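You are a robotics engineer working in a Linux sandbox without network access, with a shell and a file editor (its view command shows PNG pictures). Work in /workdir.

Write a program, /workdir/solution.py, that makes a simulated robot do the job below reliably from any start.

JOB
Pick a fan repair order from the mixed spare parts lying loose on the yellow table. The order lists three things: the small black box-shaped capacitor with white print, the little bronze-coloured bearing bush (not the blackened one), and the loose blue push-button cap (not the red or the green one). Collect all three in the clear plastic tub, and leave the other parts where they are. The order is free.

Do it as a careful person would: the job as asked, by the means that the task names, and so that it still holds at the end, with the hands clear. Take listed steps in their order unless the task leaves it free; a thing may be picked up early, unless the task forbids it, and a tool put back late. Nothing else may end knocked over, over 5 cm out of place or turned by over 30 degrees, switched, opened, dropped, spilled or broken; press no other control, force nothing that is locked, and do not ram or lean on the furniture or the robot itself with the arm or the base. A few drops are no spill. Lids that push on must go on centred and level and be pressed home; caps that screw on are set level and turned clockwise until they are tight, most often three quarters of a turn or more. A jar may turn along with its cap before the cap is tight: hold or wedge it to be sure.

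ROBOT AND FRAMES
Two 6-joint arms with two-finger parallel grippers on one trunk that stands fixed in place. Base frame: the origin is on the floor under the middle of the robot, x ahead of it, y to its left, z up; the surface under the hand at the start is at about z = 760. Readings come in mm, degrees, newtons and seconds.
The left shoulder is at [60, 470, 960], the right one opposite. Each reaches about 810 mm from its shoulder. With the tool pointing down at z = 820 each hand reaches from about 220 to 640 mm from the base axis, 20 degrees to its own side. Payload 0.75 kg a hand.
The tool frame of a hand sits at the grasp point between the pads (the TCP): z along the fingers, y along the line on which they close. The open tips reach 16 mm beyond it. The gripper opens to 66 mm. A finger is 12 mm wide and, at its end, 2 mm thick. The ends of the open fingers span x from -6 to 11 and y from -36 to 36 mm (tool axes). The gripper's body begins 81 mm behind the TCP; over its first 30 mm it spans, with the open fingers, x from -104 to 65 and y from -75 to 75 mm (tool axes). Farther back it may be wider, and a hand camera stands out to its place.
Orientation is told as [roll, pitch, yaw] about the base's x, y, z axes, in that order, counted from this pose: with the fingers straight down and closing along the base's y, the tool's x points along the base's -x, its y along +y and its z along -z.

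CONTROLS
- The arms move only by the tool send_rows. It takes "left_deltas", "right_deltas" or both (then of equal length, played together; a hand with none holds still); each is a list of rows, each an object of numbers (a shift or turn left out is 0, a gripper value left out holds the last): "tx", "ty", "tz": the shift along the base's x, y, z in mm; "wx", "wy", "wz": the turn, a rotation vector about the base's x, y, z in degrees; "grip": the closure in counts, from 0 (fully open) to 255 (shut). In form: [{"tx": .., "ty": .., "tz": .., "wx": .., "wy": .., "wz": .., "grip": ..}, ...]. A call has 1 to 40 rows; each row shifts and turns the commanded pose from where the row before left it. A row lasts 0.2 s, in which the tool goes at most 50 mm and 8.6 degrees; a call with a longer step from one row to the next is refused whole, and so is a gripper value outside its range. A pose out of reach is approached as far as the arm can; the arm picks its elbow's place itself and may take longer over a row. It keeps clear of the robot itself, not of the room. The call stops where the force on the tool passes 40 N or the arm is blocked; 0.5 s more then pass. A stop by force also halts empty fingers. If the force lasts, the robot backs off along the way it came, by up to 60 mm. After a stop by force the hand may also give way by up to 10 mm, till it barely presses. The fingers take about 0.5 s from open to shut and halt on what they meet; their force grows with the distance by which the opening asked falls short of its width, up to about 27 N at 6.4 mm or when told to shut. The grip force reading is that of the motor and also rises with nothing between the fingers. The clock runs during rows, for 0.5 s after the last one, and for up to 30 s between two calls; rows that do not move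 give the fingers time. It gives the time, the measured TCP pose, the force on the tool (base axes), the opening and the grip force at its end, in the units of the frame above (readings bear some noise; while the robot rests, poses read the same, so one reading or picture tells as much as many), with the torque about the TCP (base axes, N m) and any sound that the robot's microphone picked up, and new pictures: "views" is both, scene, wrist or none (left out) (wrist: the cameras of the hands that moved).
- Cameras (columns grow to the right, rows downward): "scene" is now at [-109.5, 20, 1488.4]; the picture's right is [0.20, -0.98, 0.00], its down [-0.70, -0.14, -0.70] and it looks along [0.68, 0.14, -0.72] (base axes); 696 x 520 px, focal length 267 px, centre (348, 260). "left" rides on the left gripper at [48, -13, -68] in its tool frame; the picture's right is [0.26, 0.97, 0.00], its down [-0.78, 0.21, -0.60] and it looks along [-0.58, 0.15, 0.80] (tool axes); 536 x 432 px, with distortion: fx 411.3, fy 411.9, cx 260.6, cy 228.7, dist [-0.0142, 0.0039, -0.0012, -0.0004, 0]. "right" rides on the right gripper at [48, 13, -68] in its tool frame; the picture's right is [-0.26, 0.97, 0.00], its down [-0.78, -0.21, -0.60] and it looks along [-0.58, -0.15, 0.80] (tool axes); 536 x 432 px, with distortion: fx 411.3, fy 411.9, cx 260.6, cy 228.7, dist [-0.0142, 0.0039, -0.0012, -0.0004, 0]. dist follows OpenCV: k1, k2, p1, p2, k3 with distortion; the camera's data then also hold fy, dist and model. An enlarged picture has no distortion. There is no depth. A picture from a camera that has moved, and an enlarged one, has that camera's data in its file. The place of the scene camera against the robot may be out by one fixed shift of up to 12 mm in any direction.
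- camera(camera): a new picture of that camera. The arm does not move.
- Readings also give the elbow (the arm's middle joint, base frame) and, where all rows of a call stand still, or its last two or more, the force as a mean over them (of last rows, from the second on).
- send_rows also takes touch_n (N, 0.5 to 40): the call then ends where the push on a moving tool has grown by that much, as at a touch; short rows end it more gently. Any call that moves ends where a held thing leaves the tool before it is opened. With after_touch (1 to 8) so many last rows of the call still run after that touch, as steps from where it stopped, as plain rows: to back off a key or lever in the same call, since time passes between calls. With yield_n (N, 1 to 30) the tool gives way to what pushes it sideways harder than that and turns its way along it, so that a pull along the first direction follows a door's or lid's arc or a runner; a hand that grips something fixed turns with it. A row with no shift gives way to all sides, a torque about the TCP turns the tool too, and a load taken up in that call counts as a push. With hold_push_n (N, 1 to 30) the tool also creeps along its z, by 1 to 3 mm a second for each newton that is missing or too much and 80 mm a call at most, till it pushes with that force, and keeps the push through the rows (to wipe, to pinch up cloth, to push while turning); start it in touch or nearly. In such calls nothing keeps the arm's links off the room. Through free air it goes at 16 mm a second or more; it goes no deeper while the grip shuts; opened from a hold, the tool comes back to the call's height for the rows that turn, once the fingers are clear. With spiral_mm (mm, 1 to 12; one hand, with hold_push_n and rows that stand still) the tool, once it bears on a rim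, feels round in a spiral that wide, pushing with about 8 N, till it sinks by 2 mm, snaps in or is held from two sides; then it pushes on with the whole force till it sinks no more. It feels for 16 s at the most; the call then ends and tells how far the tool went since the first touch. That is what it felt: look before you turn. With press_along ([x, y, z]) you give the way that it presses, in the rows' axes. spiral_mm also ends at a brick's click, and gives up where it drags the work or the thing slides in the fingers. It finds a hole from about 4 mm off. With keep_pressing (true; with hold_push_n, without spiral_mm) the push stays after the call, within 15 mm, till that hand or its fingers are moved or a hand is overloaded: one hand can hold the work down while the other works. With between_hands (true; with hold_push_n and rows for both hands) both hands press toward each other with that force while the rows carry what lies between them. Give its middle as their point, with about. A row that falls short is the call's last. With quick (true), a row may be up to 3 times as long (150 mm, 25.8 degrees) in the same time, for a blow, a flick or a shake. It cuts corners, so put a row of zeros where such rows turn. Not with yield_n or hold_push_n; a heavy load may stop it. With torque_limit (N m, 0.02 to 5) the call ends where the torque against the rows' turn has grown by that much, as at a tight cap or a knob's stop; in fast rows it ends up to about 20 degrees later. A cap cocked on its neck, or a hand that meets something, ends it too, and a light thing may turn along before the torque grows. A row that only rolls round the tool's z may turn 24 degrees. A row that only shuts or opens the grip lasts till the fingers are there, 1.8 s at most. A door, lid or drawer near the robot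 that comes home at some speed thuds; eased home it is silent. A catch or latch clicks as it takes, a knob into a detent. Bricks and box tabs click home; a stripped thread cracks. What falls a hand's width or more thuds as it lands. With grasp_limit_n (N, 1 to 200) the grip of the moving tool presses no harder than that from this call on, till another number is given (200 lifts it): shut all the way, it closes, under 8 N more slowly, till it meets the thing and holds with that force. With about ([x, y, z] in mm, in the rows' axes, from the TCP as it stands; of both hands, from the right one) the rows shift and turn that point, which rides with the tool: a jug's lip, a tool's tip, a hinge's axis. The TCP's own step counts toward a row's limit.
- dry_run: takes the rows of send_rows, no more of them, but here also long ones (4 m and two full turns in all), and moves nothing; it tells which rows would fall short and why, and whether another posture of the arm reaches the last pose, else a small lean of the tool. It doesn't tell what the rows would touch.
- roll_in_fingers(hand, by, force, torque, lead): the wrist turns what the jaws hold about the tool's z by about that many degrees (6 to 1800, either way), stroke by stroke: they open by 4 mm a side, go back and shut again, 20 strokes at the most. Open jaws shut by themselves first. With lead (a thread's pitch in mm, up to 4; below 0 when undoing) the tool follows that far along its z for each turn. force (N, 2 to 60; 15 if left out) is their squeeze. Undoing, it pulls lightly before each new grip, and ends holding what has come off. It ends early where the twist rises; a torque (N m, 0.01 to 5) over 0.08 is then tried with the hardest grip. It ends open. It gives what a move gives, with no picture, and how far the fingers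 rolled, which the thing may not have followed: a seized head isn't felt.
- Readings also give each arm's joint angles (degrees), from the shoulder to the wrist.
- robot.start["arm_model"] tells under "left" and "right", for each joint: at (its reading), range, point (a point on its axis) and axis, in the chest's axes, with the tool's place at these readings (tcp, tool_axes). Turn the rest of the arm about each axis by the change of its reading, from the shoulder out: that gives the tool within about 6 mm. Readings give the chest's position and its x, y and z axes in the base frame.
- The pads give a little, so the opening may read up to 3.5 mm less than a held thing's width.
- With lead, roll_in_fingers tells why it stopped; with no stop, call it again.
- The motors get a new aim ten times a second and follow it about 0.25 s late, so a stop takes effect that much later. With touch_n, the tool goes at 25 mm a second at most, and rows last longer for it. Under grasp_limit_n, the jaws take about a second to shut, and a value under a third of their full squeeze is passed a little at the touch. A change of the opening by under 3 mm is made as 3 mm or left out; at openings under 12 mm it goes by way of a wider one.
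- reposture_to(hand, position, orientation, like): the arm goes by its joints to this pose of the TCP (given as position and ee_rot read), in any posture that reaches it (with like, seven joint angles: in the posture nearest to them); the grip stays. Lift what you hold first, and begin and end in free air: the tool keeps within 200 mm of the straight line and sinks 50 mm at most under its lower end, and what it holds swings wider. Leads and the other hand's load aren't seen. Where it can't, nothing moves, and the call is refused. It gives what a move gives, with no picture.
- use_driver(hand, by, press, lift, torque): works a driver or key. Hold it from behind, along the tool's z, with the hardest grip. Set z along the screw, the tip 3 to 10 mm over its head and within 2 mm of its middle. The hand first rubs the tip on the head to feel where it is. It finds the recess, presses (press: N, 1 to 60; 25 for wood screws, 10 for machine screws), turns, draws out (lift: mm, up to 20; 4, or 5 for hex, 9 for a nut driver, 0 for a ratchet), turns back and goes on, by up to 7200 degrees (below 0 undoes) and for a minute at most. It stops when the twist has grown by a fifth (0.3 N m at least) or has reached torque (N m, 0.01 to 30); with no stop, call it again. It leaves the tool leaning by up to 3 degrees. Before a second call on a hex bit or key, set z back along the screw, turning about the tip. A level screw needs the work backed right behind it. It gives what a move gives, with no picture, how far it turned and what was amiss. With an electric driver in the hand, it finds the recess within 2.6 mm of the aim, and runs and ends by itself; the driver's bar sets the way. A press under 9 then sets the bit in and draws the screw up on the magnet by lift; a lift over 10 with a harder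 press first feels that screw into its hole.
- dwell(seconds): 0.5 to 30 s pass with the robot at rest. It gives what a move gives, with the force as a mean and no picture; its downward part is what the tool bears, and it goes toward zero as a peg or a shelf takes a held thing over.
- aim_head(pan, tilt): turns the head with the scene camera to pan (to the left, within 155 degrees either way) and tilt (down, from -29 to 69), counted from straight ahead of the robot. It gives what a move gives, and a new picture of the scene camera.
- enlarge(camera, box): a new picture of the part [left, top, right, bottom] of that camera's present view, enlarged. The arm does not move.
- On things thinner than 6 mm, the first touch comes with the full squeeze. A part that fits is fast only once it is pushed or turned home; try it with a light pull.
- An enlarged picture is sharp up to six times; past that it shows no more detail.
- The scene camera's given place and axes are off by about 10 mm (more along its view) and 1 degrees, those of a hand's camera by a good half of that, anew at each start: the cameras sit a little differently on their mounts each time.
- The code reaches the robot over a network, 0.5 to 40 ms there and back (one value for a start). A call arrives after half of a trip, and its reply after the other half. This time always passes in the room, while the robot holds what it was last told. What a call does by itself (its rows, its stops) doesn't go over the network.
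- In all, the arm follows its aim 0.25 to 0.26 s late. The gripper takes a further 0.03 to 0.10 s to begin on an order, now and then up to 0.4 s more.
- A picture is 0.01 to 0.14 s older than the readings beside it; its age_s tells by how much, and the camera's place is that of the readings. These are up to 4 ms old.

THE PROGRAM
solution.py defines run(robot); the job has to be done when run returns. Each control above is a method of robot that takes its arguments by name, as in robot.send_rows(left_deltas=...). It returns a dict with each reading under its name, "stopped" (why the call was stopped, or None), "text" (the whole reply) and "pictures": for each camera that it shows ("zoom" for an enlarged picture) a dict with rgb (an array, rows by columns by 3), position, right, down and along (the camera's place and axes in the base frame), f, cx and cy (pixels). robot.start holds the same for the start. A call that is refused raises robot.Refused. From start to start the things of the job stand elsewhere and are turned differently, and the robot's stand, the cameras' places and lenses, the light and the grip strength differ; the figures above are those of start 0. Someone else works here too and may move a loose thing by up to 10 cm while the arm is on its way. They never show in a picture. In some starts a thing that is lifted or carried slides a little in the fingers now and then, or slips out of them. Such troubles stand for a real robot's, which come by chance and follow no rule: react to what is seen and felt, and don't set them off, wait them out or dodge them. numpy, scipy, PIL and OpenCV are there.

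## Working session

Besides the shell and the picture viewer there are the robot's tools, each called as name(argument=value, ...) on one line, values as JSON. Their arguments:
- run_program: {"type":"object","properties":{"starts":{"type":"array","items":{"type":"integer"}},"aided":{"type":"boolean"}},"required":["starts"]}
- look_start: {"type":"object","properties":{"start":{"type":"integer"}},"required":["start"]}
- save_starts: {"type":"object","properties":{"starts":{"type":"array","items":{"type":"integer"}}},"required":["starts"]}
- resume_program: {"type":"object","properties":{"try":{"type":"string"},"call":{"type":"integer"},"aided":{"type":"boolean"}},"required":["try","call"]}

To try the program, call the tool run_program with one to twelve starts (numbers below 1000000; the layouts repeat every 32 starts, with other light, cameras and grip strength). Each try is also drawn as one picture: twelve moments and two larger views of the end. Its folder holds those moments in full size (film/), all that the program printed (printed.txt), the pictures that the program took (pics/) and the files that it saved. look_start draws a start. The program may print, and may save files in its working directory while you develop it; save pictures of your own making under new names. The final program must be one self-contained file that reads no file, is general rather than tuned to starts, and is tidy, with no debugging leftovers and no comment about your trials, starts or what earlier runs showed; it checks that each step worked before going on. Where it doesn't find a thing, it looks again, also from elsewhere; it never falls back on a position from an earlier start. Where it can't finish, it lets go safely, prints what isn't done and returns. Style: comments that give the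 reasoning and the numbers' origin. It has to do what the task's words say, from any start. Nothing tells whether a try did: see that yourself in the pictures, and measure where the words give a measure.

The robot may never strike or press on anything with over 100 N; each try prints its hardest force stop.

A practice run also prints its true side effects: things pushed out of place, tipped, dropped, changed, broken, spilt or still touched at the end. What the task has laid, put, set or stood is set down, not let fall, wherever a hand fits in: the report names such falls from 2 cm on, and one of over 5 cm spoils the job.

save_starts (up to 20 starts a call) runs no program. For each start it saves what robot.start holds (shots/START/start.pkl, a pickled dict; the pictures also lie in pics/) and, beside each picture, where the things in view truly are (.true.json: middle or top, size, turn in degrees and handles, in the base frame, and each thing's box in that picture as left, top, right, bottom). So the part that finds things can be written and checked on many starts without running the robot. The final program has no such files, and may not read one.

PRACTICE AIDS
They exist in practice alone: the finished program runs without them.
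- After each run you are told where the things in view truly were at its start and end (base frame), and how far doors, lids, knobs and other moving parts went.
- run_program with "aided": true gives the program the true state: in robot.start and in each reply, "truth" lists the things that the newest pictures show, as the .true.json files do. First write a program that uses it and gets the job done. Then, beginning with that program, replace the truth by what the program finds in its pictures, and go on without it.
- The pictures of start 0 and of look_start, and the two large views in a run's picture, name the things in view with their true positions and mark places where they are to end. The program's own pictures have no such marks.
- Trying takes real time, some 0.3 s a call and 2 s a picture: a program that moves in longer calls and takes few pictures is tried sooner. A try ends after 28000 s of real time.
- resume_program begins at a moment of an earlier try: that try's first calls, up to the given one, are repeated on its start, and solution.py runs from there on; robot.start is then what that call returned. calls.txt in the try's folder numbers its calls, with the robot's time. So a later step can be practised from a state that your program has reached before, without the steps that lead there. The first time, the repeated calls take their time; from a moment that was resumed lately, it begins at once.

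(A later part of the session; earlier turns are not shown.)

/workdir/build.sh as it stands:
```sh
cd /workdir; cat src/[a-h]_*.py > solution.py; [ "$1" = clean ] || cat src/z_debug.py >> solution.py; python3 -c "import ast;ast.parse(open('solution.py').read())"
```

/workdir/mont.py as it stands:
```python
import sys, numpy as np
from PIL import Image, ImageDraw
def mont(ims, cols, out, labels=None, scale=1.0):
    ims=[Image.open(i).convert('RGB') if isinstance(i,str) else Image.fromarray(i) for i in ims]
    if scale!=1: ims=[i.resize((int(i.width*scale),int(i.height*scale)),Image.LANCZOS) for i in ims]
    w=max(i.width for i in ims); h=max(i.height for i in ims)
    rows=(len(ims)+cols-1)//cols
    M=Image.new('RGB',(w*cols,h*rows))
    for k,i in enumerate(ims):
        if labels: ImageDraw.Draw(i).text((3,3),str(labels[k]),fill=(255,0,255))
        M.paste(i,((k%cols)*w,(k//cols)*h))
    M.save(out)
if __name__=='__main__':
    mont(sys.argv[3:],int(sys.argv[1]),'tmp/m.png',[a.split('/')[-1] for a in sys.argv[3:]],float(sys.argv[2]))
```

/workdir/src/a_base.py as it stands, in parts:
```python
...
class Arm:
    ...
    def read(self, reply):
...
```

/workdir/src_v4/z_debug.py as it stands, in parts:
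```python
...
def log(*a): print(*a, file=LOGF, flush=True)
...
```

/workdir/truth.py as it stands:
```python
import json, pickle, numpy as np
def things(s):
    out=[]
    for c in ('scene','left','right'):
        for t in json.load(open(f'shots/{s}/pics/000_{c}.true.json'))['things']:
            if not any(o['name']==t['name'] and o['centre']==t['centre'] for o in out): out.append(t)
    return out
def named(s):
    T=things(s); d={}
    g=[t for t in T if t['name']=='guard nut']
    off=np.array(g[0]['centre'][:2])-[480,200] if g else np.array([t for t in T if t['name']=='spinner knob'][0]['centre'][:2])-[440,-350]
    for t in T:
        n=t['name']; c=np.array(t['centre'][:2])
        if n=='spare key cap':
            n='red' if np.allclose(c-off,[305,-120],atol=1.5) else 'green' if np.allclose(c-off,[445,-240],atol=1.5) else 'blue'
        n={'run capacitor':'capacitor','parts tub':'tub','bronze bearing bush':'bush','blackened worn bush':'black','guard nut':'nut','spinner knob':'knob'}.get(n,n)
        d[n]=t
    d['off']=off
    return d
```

run_program(starts=[222,126], aided=true)

```text
start 222: the program ran to its end; ended at 191 s after 196 calls; force stops 0; side effects: none; picture: runs/021_start222/film.png
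truly, at the start (base frame, mm): run capacitor middle [434.0, -139.0, 767.0], turned -56.0 degrees; parts tub middle [570.0, 30.0, 780.0], turned 45.0 degrees; bronze bearing bush middle [447.0, 115.0, 765.0], turned -160.0 degrees; spare key cap middle [406.0, 52.0, 769.0], turned -157.0 degrees; spare key cap middle [405.0, -20.0, 769.0], turned -90.0 degrees; blackened worn bush middle [425.0, 280.0, 765.0], turned -90.0 degrees; spare key cap middle [545.0, -140.0, 769.0], turned -90.0 degrees; spinner knob middle [540.0, -250.0, 773.0], turned -90.0 degrees
truly, at the end (base frame, mm): run capacitor middle [571.0, 36.0, 771.0], turned -52.0 degrees; parts tub middle [575.0, 26.0, 780.0], turned 44.0 degrees; bronze bearing bush middle [523.0, 55.0, 769.0], turned -160.0 degrees; spare key cap middle [555.0, 65.0, 773.0], turned -146.0 degrees; blackened worn bush middle [425.0, 280.0, 765.0], turned -90.0 degrees; spinner knob middle [540.0, -250.0, 773.0], turned -90.0 degrees; guard nut middle [580.0, 300.0, 766.0], turned -90.0 degrees; spare key cap middle [545.0, -140.0, 769.0], turned -90.0 degrees; right table drawer middle [540.0, -280.0, 658.0], slid to 0.0 (shut 0.0, open 340.0); socket switch middle [694.0, 472.0, 794.0], turned to -12.0 degrees (shut -12.0, open 12.0); left table drawer middle [540.0, 265.0, 658.0], slid to 0.0 (shut 0.0, open 340.0); spare key cap middle [405.0, -20.0, 769.0], turned -90.0 degrees
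truly, parts that move: left table drawer slides from 0 (shut) to 340 (open) mm: 0 at the start, 0 to 0 on the way, 0 at the end; socket switch turns from -12 (shut) to 12 (open) degrees: -12 at the start, -12 to -12 on the way, -12 at the end; right table drawer slides from 0 (shut) to 340 (open) mm: 0 at the start, 0 to 0 on the way, 0 at the end; ring clasp turns from 0 (shut) to 70 (open) degrees: 50 at the start, 50 to 50 on the way, 50 at the end; tilt knob turns from -180 (shut) to 90 (open) degrees: -0 at the start, -0 to -0 on the way, -0 at the end; motor shaft turns from 0 (shut) to 360 (open) degrees: 0 at the start, 0 to 0 on the way, 0 at the end; high speed button slides from 0 (shut) to 7 (open) mm: -0 at the start, -0 to -0 on the way, -0 at the end
Looking again: the capacitor is not where it was
All three parts are in the tub.

start 126: the program ran to its end; ended at 164 s after 171 calls; force stops 0; side effects: none; picture: runs/021_start126/film.png
truly, at the start (base frame, mm): run capacitor middle [434.0, -139.0, 767.0], turned -56.0 degrees; parts tub middle [570.0, 30.0, 780.0], turned 45.0 degrees; bronze bearing bush middle [447.0, 115.0, 765.0], turned -160.0 degrees; spare key cap middle [406.0, 52.0, 769.0], turned -157.0 degrees; spare key cap middle [405.0, -20.0, 769.0], turned -90.0 degrees; blackened worn bush middle [425.0, 280.0, 765.0], turned -90.0 degrees; spare key cap middle [545.0, -140.0, 769.0], turned -90.0 degrees; spinner knob middle [540.0, -250.0, 773.0], turned -90.0 degrees; guard nut middle [580.0, 300.0, 766.0], turned -90.0 degrees
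truly, at the end (base frame, mm): run capacitor middle [583.0, 25.0, 771.0], turned -53.0 degrees; parts tub middle [576.0, 23.0, 780.0], turned 46.0 degrees; bronze bearing bush middle [524.0, 47.0, 769.0], turned -166.0 degrees; spare key cap middle [554.0, 55.0, 773.0], turned -150.0 degrees; blackened worn bush middle [425.0, 280.0, 765.0], turned -90.0 degrees; spinner knob middle [540.0, -250.0, 773.0], turned -90.0 degrees; guard nut middle [580.0, 300.0, 766.0], turned -90.0 degrees; right table drawer middle [540.0, -280.0, 658.0], slid to 0.0 (shut 0.0, open 340.0); left table drawer middle [540.0, 265.0, 658.0], slid to 0.0 (shut 0.0, open 340.0); socket switch middle [695.0, 472.0, 794.0], turned to -12.0 degrees (shut -12.0, open 12.0); spare key cap middle [405.0, -20.0, 769.0], turned -90.0 degrees
truly, parts that move: left table drawer slides from 0 (shut) to 340 (open) mm: 0 at the start, 0 to 0 on the way, 0 at the end; socket switch turns from -12 (shut) to 12 (open) degrees: -12 at the start, -12 to -12 on the way, -12 at the end; right table drawer slides from 0 (shut) to 340 (open) mm: 0 at the start, 0 to 0 on the way, 0 at the end; tilt knob turns from -180 (shut) to 90 (open) degrees: -0 at the start, -0 to -0 on the way, -0 at the end; motor shaft turns from 0 (shut) to 360 (open) degrees: 0 at the start, 0 to 0 on the way, 0 at the end; fan motor turns from -15 (shut) to 23 (open) degrees: 20.2 at the start, 20.2 to 20.2 on the way, 20.2 at the end
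All three parts are in the tub.
```

```bash
cd /workdir && for s in 222 126; do echo "#### $s"; grep -E "^== (pick|deliver|put)|   tub \[|tubshift|release|TROUBLE|  plan .* open (2|4)|rec #" runs/021_start$s/log.txt | sed -E "s/rec #([0-9]+) .*('tub[^']*').*/rec \1 \2/" | grep -v "rec #" | cut -c1-130; done; python3 - <<'EOF'
exec(open('lib.py').read())
import re
F=[]
for s in (222,126):
    L=re.findall(r'   tub \[.*?\] y\S+ m(\S+) #(\d+)',open(f'runs/021_start{s}/log.txt').read())
    for k in range(0,len(L),5):
        g=L[k:k+5]; b=max(range(5),key=lambda i:float(g[i][0])-.0015*(3*i-6)**2); F.append(f'021_start{s}/o{int(g[b][1]):03d}_t')
F=F[:3]+[f for f in F if '126' in f][:3]
mont([np.array(Image.open(f'runs/{f}.jpg')) for f in F],3,'tmp/m.png',F)
EOF
```

```text
#### 222
   rec 3 'tub [580.  38.] y46 m0.52'
== pick capacitor
  plan left c40 at [557.   60.2 761. ] yaw -40 lean 20 open 44 room 6.7 loose 50.0
  plan right c51 at [574.   54.9 761. ] yaw 46 lean 50 open 44 room 8.2 loose 50.0
   rec 5 'tub [580.  38.] y46 m0.55'
!! TROUBLE pick the capacitor is not where it was
   rec 9 'tub [580.  38.] y46 m0.52'
== pick capacitor
  plan left c38 at [557.   60.2 761. ] yaw -40 lean 20 open 44 room 6.7 loose 50.0
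  plan right c44 at [574.   54.9 761. ] yaw 46 lean 50 open 44 room 8.2 loose 50.0
  plan right c7 at [ 490.  -212.7  761. ] yaw 42 lean 7 open 47 room 10.9 loose 50.0
   rec 11 'tub [585.  30.] y47 m0.66'
== deliver
  plan left c32 at [557.   60.2 761. ] yaw -40 lean 20 open 45 room 6.7 loose 50.0
  plan right c44 at [574.   54.9 761. ] yaw 46 lean 50 open 45 room 7.7 loose 50.0
   tub [656.  -32.2 770. ] y52 m0.28 #15
   tub [590.    6.8 770. ] y52 m0.33 #16
   tub [582.5  14.3 767. ] y52 m0.35 #17
   tub [569.   32.3 761. ] y52 m0.44 #18
   tub [557.   41.3 761. ] y48 m0.45 #19
  STAT tubshift [ 3.  -4.5  0. ] offset [-11.   -5.7   0. ]
   tub [656.  -35.2 770. ] y52 m0.33 #20
   tub [600.5  27.8 752. ] y52 m0.39 #21
   tub [578.   36.8 755. ] y52 m0.37 #22
   tub [567.5  30.8 761. ] y52 m0.53 #23
   tub [564.5  41.3 758. ] y46 m0.55 #24
  STAT tubshift [-1.5 -1.5  0. ] offset [-12.5  -7.2   0. ]
  STAT release capacitor z 779.3 lean 50 plan z 761 
   rec 27 'tub [585.  37.] y45 m0.53'
== pick bronze bush
  plan left c49 at [573.7  70.9 761. ] yaw -38 lean 20 open 22 room 6.7 loose 2.5
  plan right c85 at [573.7  59.6 761. ] yaw 46 lean 50 open 22 room 8.5 loose -4.1
   rec 29 'tub [591.  31.] y46 m0.55'
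== deliver
  plan left c45 at [551.1  59.6 761. ] yaw -40 lean 15 open 23 room 7.0 loose 7.1
  plan right c94 at [573.7  59.6 761. ] yaw 46 lean 50 open 23 room 8.4 loose -4.3
   tub [568.5  36.  755. ] y45 m0.45 #33
   tub [564.  45. 758.] y47 m0.57 #34
   tub [565.5  48.  758. ] y45 m0.60 #35
   tub [567.  51. 761.] y47 m0.64 #36
   tub [567.   55.5 764. ] y47 m0.60 #37
  STAT tubshift [-10.5  10.5   0. ] offset [-18.  14.   0.]
   tub [565.5  37.5 755. ] y45 m0.48 #38
   tub [568.5  40.5 758. ] y47 m0.53 #39
   tub [573.  42. 758.] y47 m0.56 #40
   tub [574.5  45.  761. ] y47 m0.58 #41
   tub [577.5  46.5 761. ] y47 m0.53 #42
  STAT tubshift [ 7.5 -6.   0. ] offset [-10.5   8.    0. ]
   tub [567.  36. 758.] y45 m0.46 #43
   tub [570.   37.5 758. ] y45 m0.49 #44
   tub [573.   40.5 758. ] y45 m0.51 #45
   tub [567.  51. 761.] y47 m0.64 #46
   tub [576.   46.5 764. ] y47 m0.52 #47
  STAT tubshift [-7.5  6.   0. ] offset [-18.  14.   0.]
  STAT release bronze bush z 764.2 lean 12 plan z 761 
   rec 50 'tub [583.  37.] y46 m0.52'
== pick blue cap
  plan left c36 at [571.1  70.7 761. ] yaw -38 lean 20 open 21 room 6.7 loose 2.7
  plan right c90 at [571.3  59.4 761. ] yaw 46 lean 50 open 21 room 9.0 loose -3.4
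   rec 52 'tub [591.  26.] y47 m0.50'
== deliver
  plan left c43 at [571.1  70.7 761. ] yaw -38 lean 20 open 22 room 6.7 loose 2.7
  plan right c91 at [571.3  59.4 761. ] yaw 46 lean 50 open 22 room 9.0 loose -3.7
   tub [565.4  36.3 764. ] y46 m0.45 #56
   tub [569.9  37.8 761. ] y46 m0.49 #57
   tub [569.9  42.3 758. ] y46 m0.55 #58
   tub [571.4  46.8 758. ] y46 m0.60 #59
   tub [569.9  52.8 758. ] y46 m0.59 #60
  STAT tubshift [-4.5  4.5  0. ] offset [-11.6   9.8   0. ]
   tub [565.4  36.3 764. ] y46 m0.44 #61
   tub [566.9  39.3 761. ] y46 m0.52 #62
   tub [568.4  43.8 758. ] y46 m0.59 #63
   tub [569.9  48.3 758. ] y46 m0.60 #64
   tub [568.4  54.3 758. ] y48 m0.60 #65
  STAT tubshift [-3. -3.  0.] offset [-14.6   6.8   0. ]
  STAT release blue cap z 763.6 lean 20 plan z 761 
   rec 68 'tub [584.  35.] y45 m0.53'
#### 126
   rec 3 'tub [557.  32.] y44 m0.63'
== pick capacitor
  plan left c30 at [534.8  55.  761. ] yaw -41 lean 20 open 44 room 6.7 loose 50.0
  plan right c38 at [573.9  26.  761. ] yaw 44 lean 45 open 44 room 9.2 loose 50.0
   rec 5 'tub [557.  32.] y44 m0.64'
== deliver
  plan left c38 at [534.8  55.  761. ] yaw -41 lean 20 open 46 room 6.7 loose 50.0
  plan right c42 at [568.3  31.8 761. ] yaw 45 lean 50 open 46 room 8.6 loose 50.0
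   tub [628.2  81.3 764. ] y50 m0.21 #9
   tub [617.7  84.3 767. ] y46 m0.24 #10
   tub [563.7  30.3 764. ] y48 m0.47 #11
   tub [568.2  33.3 758. ] y50 m0.56 #12
   tub [559.2  36.3 761. ] y46 m0.61 #13
  STAT tubshift [-10.5   7.5   0. ] offset [2.2 4.3 0. ]
   tub [602.7  30.3 752. ] y50 m0.31 #14
   tub [619.2  97.8 770. ] y50 m0.20 #15
   tub [587.7  28.8 755. ] y50 m0.44 #16
   tub [565.2  31.8 761. ] y50 m0.63 #17
   tub [559.2  37.8 761. ] y46 m0.65 #18
  STAT tubshift [ 6.  -4.5  0. ] offset [ 8.2 -0.2  0. ]
   tub [617.7  79.8 770. ] y50 m0.21 #19
   tub [613.2  84.3 770. ] y48 m0.24 #20
   tub [559.2  27.3 767. ] y50 m0.46 #21
   tub [569.7  33.3 758. ] y50 m0.52 #22
   tub [559.2  36.3 761. ] y48 m0.58 #23
  STAT tubshift [-6.   4.5  0. ] offset [2.2 4.3 0. ]
  STAT release capacitor z 779.6 lean 49 plan z 761 
   rec 26 'tub [562.  30.] y45 m0.63'
== pick bronze bush
  plan left c30 at [528.1  52.6 761. ] yaw -42 lean 15 open 22 room 8.1 loose 15.2
  plan right c84 at [550.7  52.6 761. ] yaw 47 lean 50 open 22 room 8.0 loose -3.4
   rec 28 'tub [562.  29.] y44 m0.64'
== deliver
  plan left c37 at [528.1  52.6 761. ] yaw -42 lean 15 open 23 room 8.1 loose 15.2
  plan right c90 at [550.7  52.6 761. ] yaw 47 lean 50 open 23 room 7.9 loose -3.3
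   tub [564.5  35.3 758. ] y45 m0.46 #33
   tub [563.   42.8 758. ] y47 m0.56 #34
   tub [567.5  44.3 758. ] y47 m0.57 #35
   tub [566.   48.8 761. ] y47 m0.62 #36
   tub [566.   53.3 764. ] y47 m0.60 #37
  STAT tubshift [-9. 12.  0.] offset [ 4.  18.8  0. ]
   tub [563.   36.8 758. ] y45 m0.48 #38
   tub [566.   39.8 758. ] y45 m0.52 #39
   tub [569.   42.8 758. ] y47 m0.54 #40
   tub [573.5  42.8 761. ] y47 m0.56 #41
   tub [575.   45.8 764. ] y47 m0.52 #42
  STAT tubshift [ 7.5 -6.   0. ] offset [11.5 12.8  0. ]
   tub [563.   36.8 758. ] y45 m0.47 #43
   tub [563.   42.8 758. ] y47 m0.56 #44
   tub [570.5  41.3 758. ] y47 m0.53 #45
   tub [575.   41.3 761. ] y47 m0.54 #46
   tub [576.5  44.3 761. ] y47 m0.51 #47
  STAT tubshift [-10.5   0.    0. ] offset [ 1.  12.8  0. ]
  STAT release bronze bush z 764.1 lean 12 plan z 761 
   rec 50 'tub [561.  28.] y46 m0.63'
== pick blue cap
  plan left c31 at [549.3  50.4 761. ] yaw -41 lean 25 open 21 room 9.8 loose 2.3
  plan right c82 at [549.3  50.4 761. ] yaw 47 lean 50 open 21 room 8.6 loose -2.8
   rec 52 'tub [565.  22.] y47 m0.58'
== deliver
  plan left c36 at [549.3  50.4 761. ] yaw -41 lean 25 open 22 room 9.5 loose 2.1
  plan right c85 at [549.3  50.4 761. ] yaw 47 lean 50 open 22 room 8.5 loose -3.0
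   tub [568.2  30.8 758. ] y46 m0.50 #56
   tub [569.7  35.3 758. ] y46 m0.53 #57
   tub [566.7  42.8 758. ] y48 m0.60 #58
   tub [569.7  45.8 758. ] y48 m0.62 #59
   tub [571.2  48.8 758. ] y48 m0.60 #60
  STAT tubshift [-7.5  7.5  0. ] offset [ 5.7 14.8  0. ]
   tub [565.2  33.8 758. ] y46 m0.50 #61
   tub [559.2  44.3 758. ] y46 m0.54 #62
   tub [566.7  42.8 758. ] y48 m0.60 #63
   tub [569.7  45.8 758. ] y48 m0.64 #64
   tub [569.7  50.3 758. ] y48 m0.60 #65
  STAT tubshift [3. 3. 0.] offset [ 8.7 17.8  0. ]
  STAT release blue cap z 763.9 lean 25 plan z 761 
   rec 68 'tub [563.  26.] y45 m0.63'
```

View /workdir/tmp/m.png

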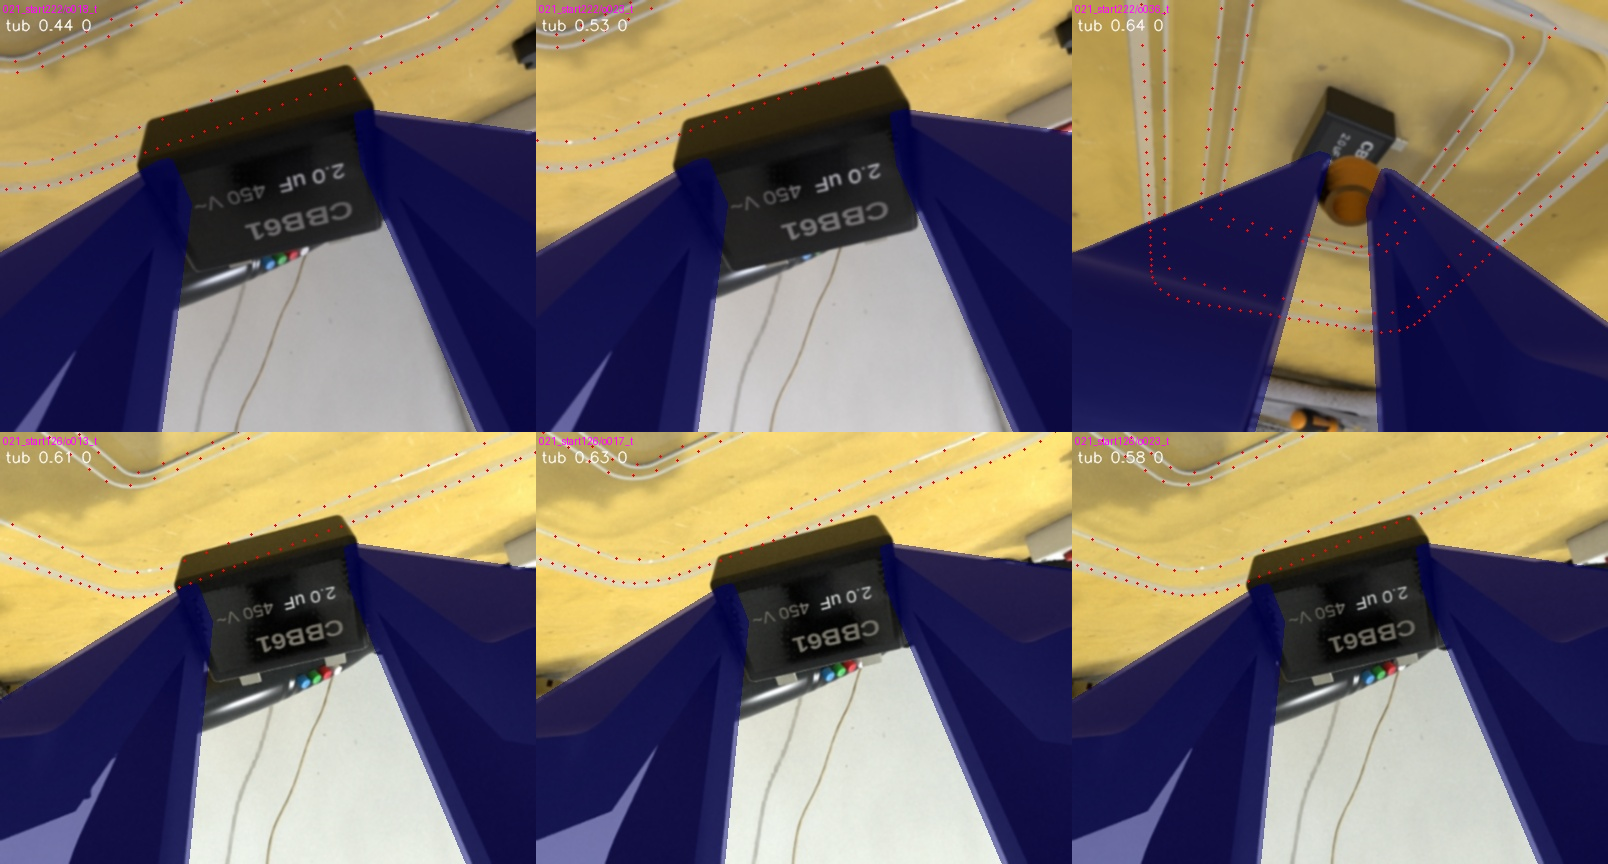

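```bash
cd /workdir && sh build.sh clean && rm -rf src_v5 && cp -r src src_v5 && wc -l solution.py && md5sum solution.py && grep -n -i -E "debug|trial|truth|pickle|open\(|imwrite" solution.py; tail -12 solution.py
```

```text
1163 solution.py
b68226cf27f339c31459edfdddec623b  solution.py
                        self.doubts.append(self.plan.at)
        return False


def run(robot):
    job = Job(robot)
    if not job.repeat(job.advance, ROUNDS):
        job.repeat(job.let_go, 3)
    if job.missing():
        print("Not done. Not seen in the tub:", ", ".join(job.missing()))
    else:
        print("All three parts are in the tub.")
```

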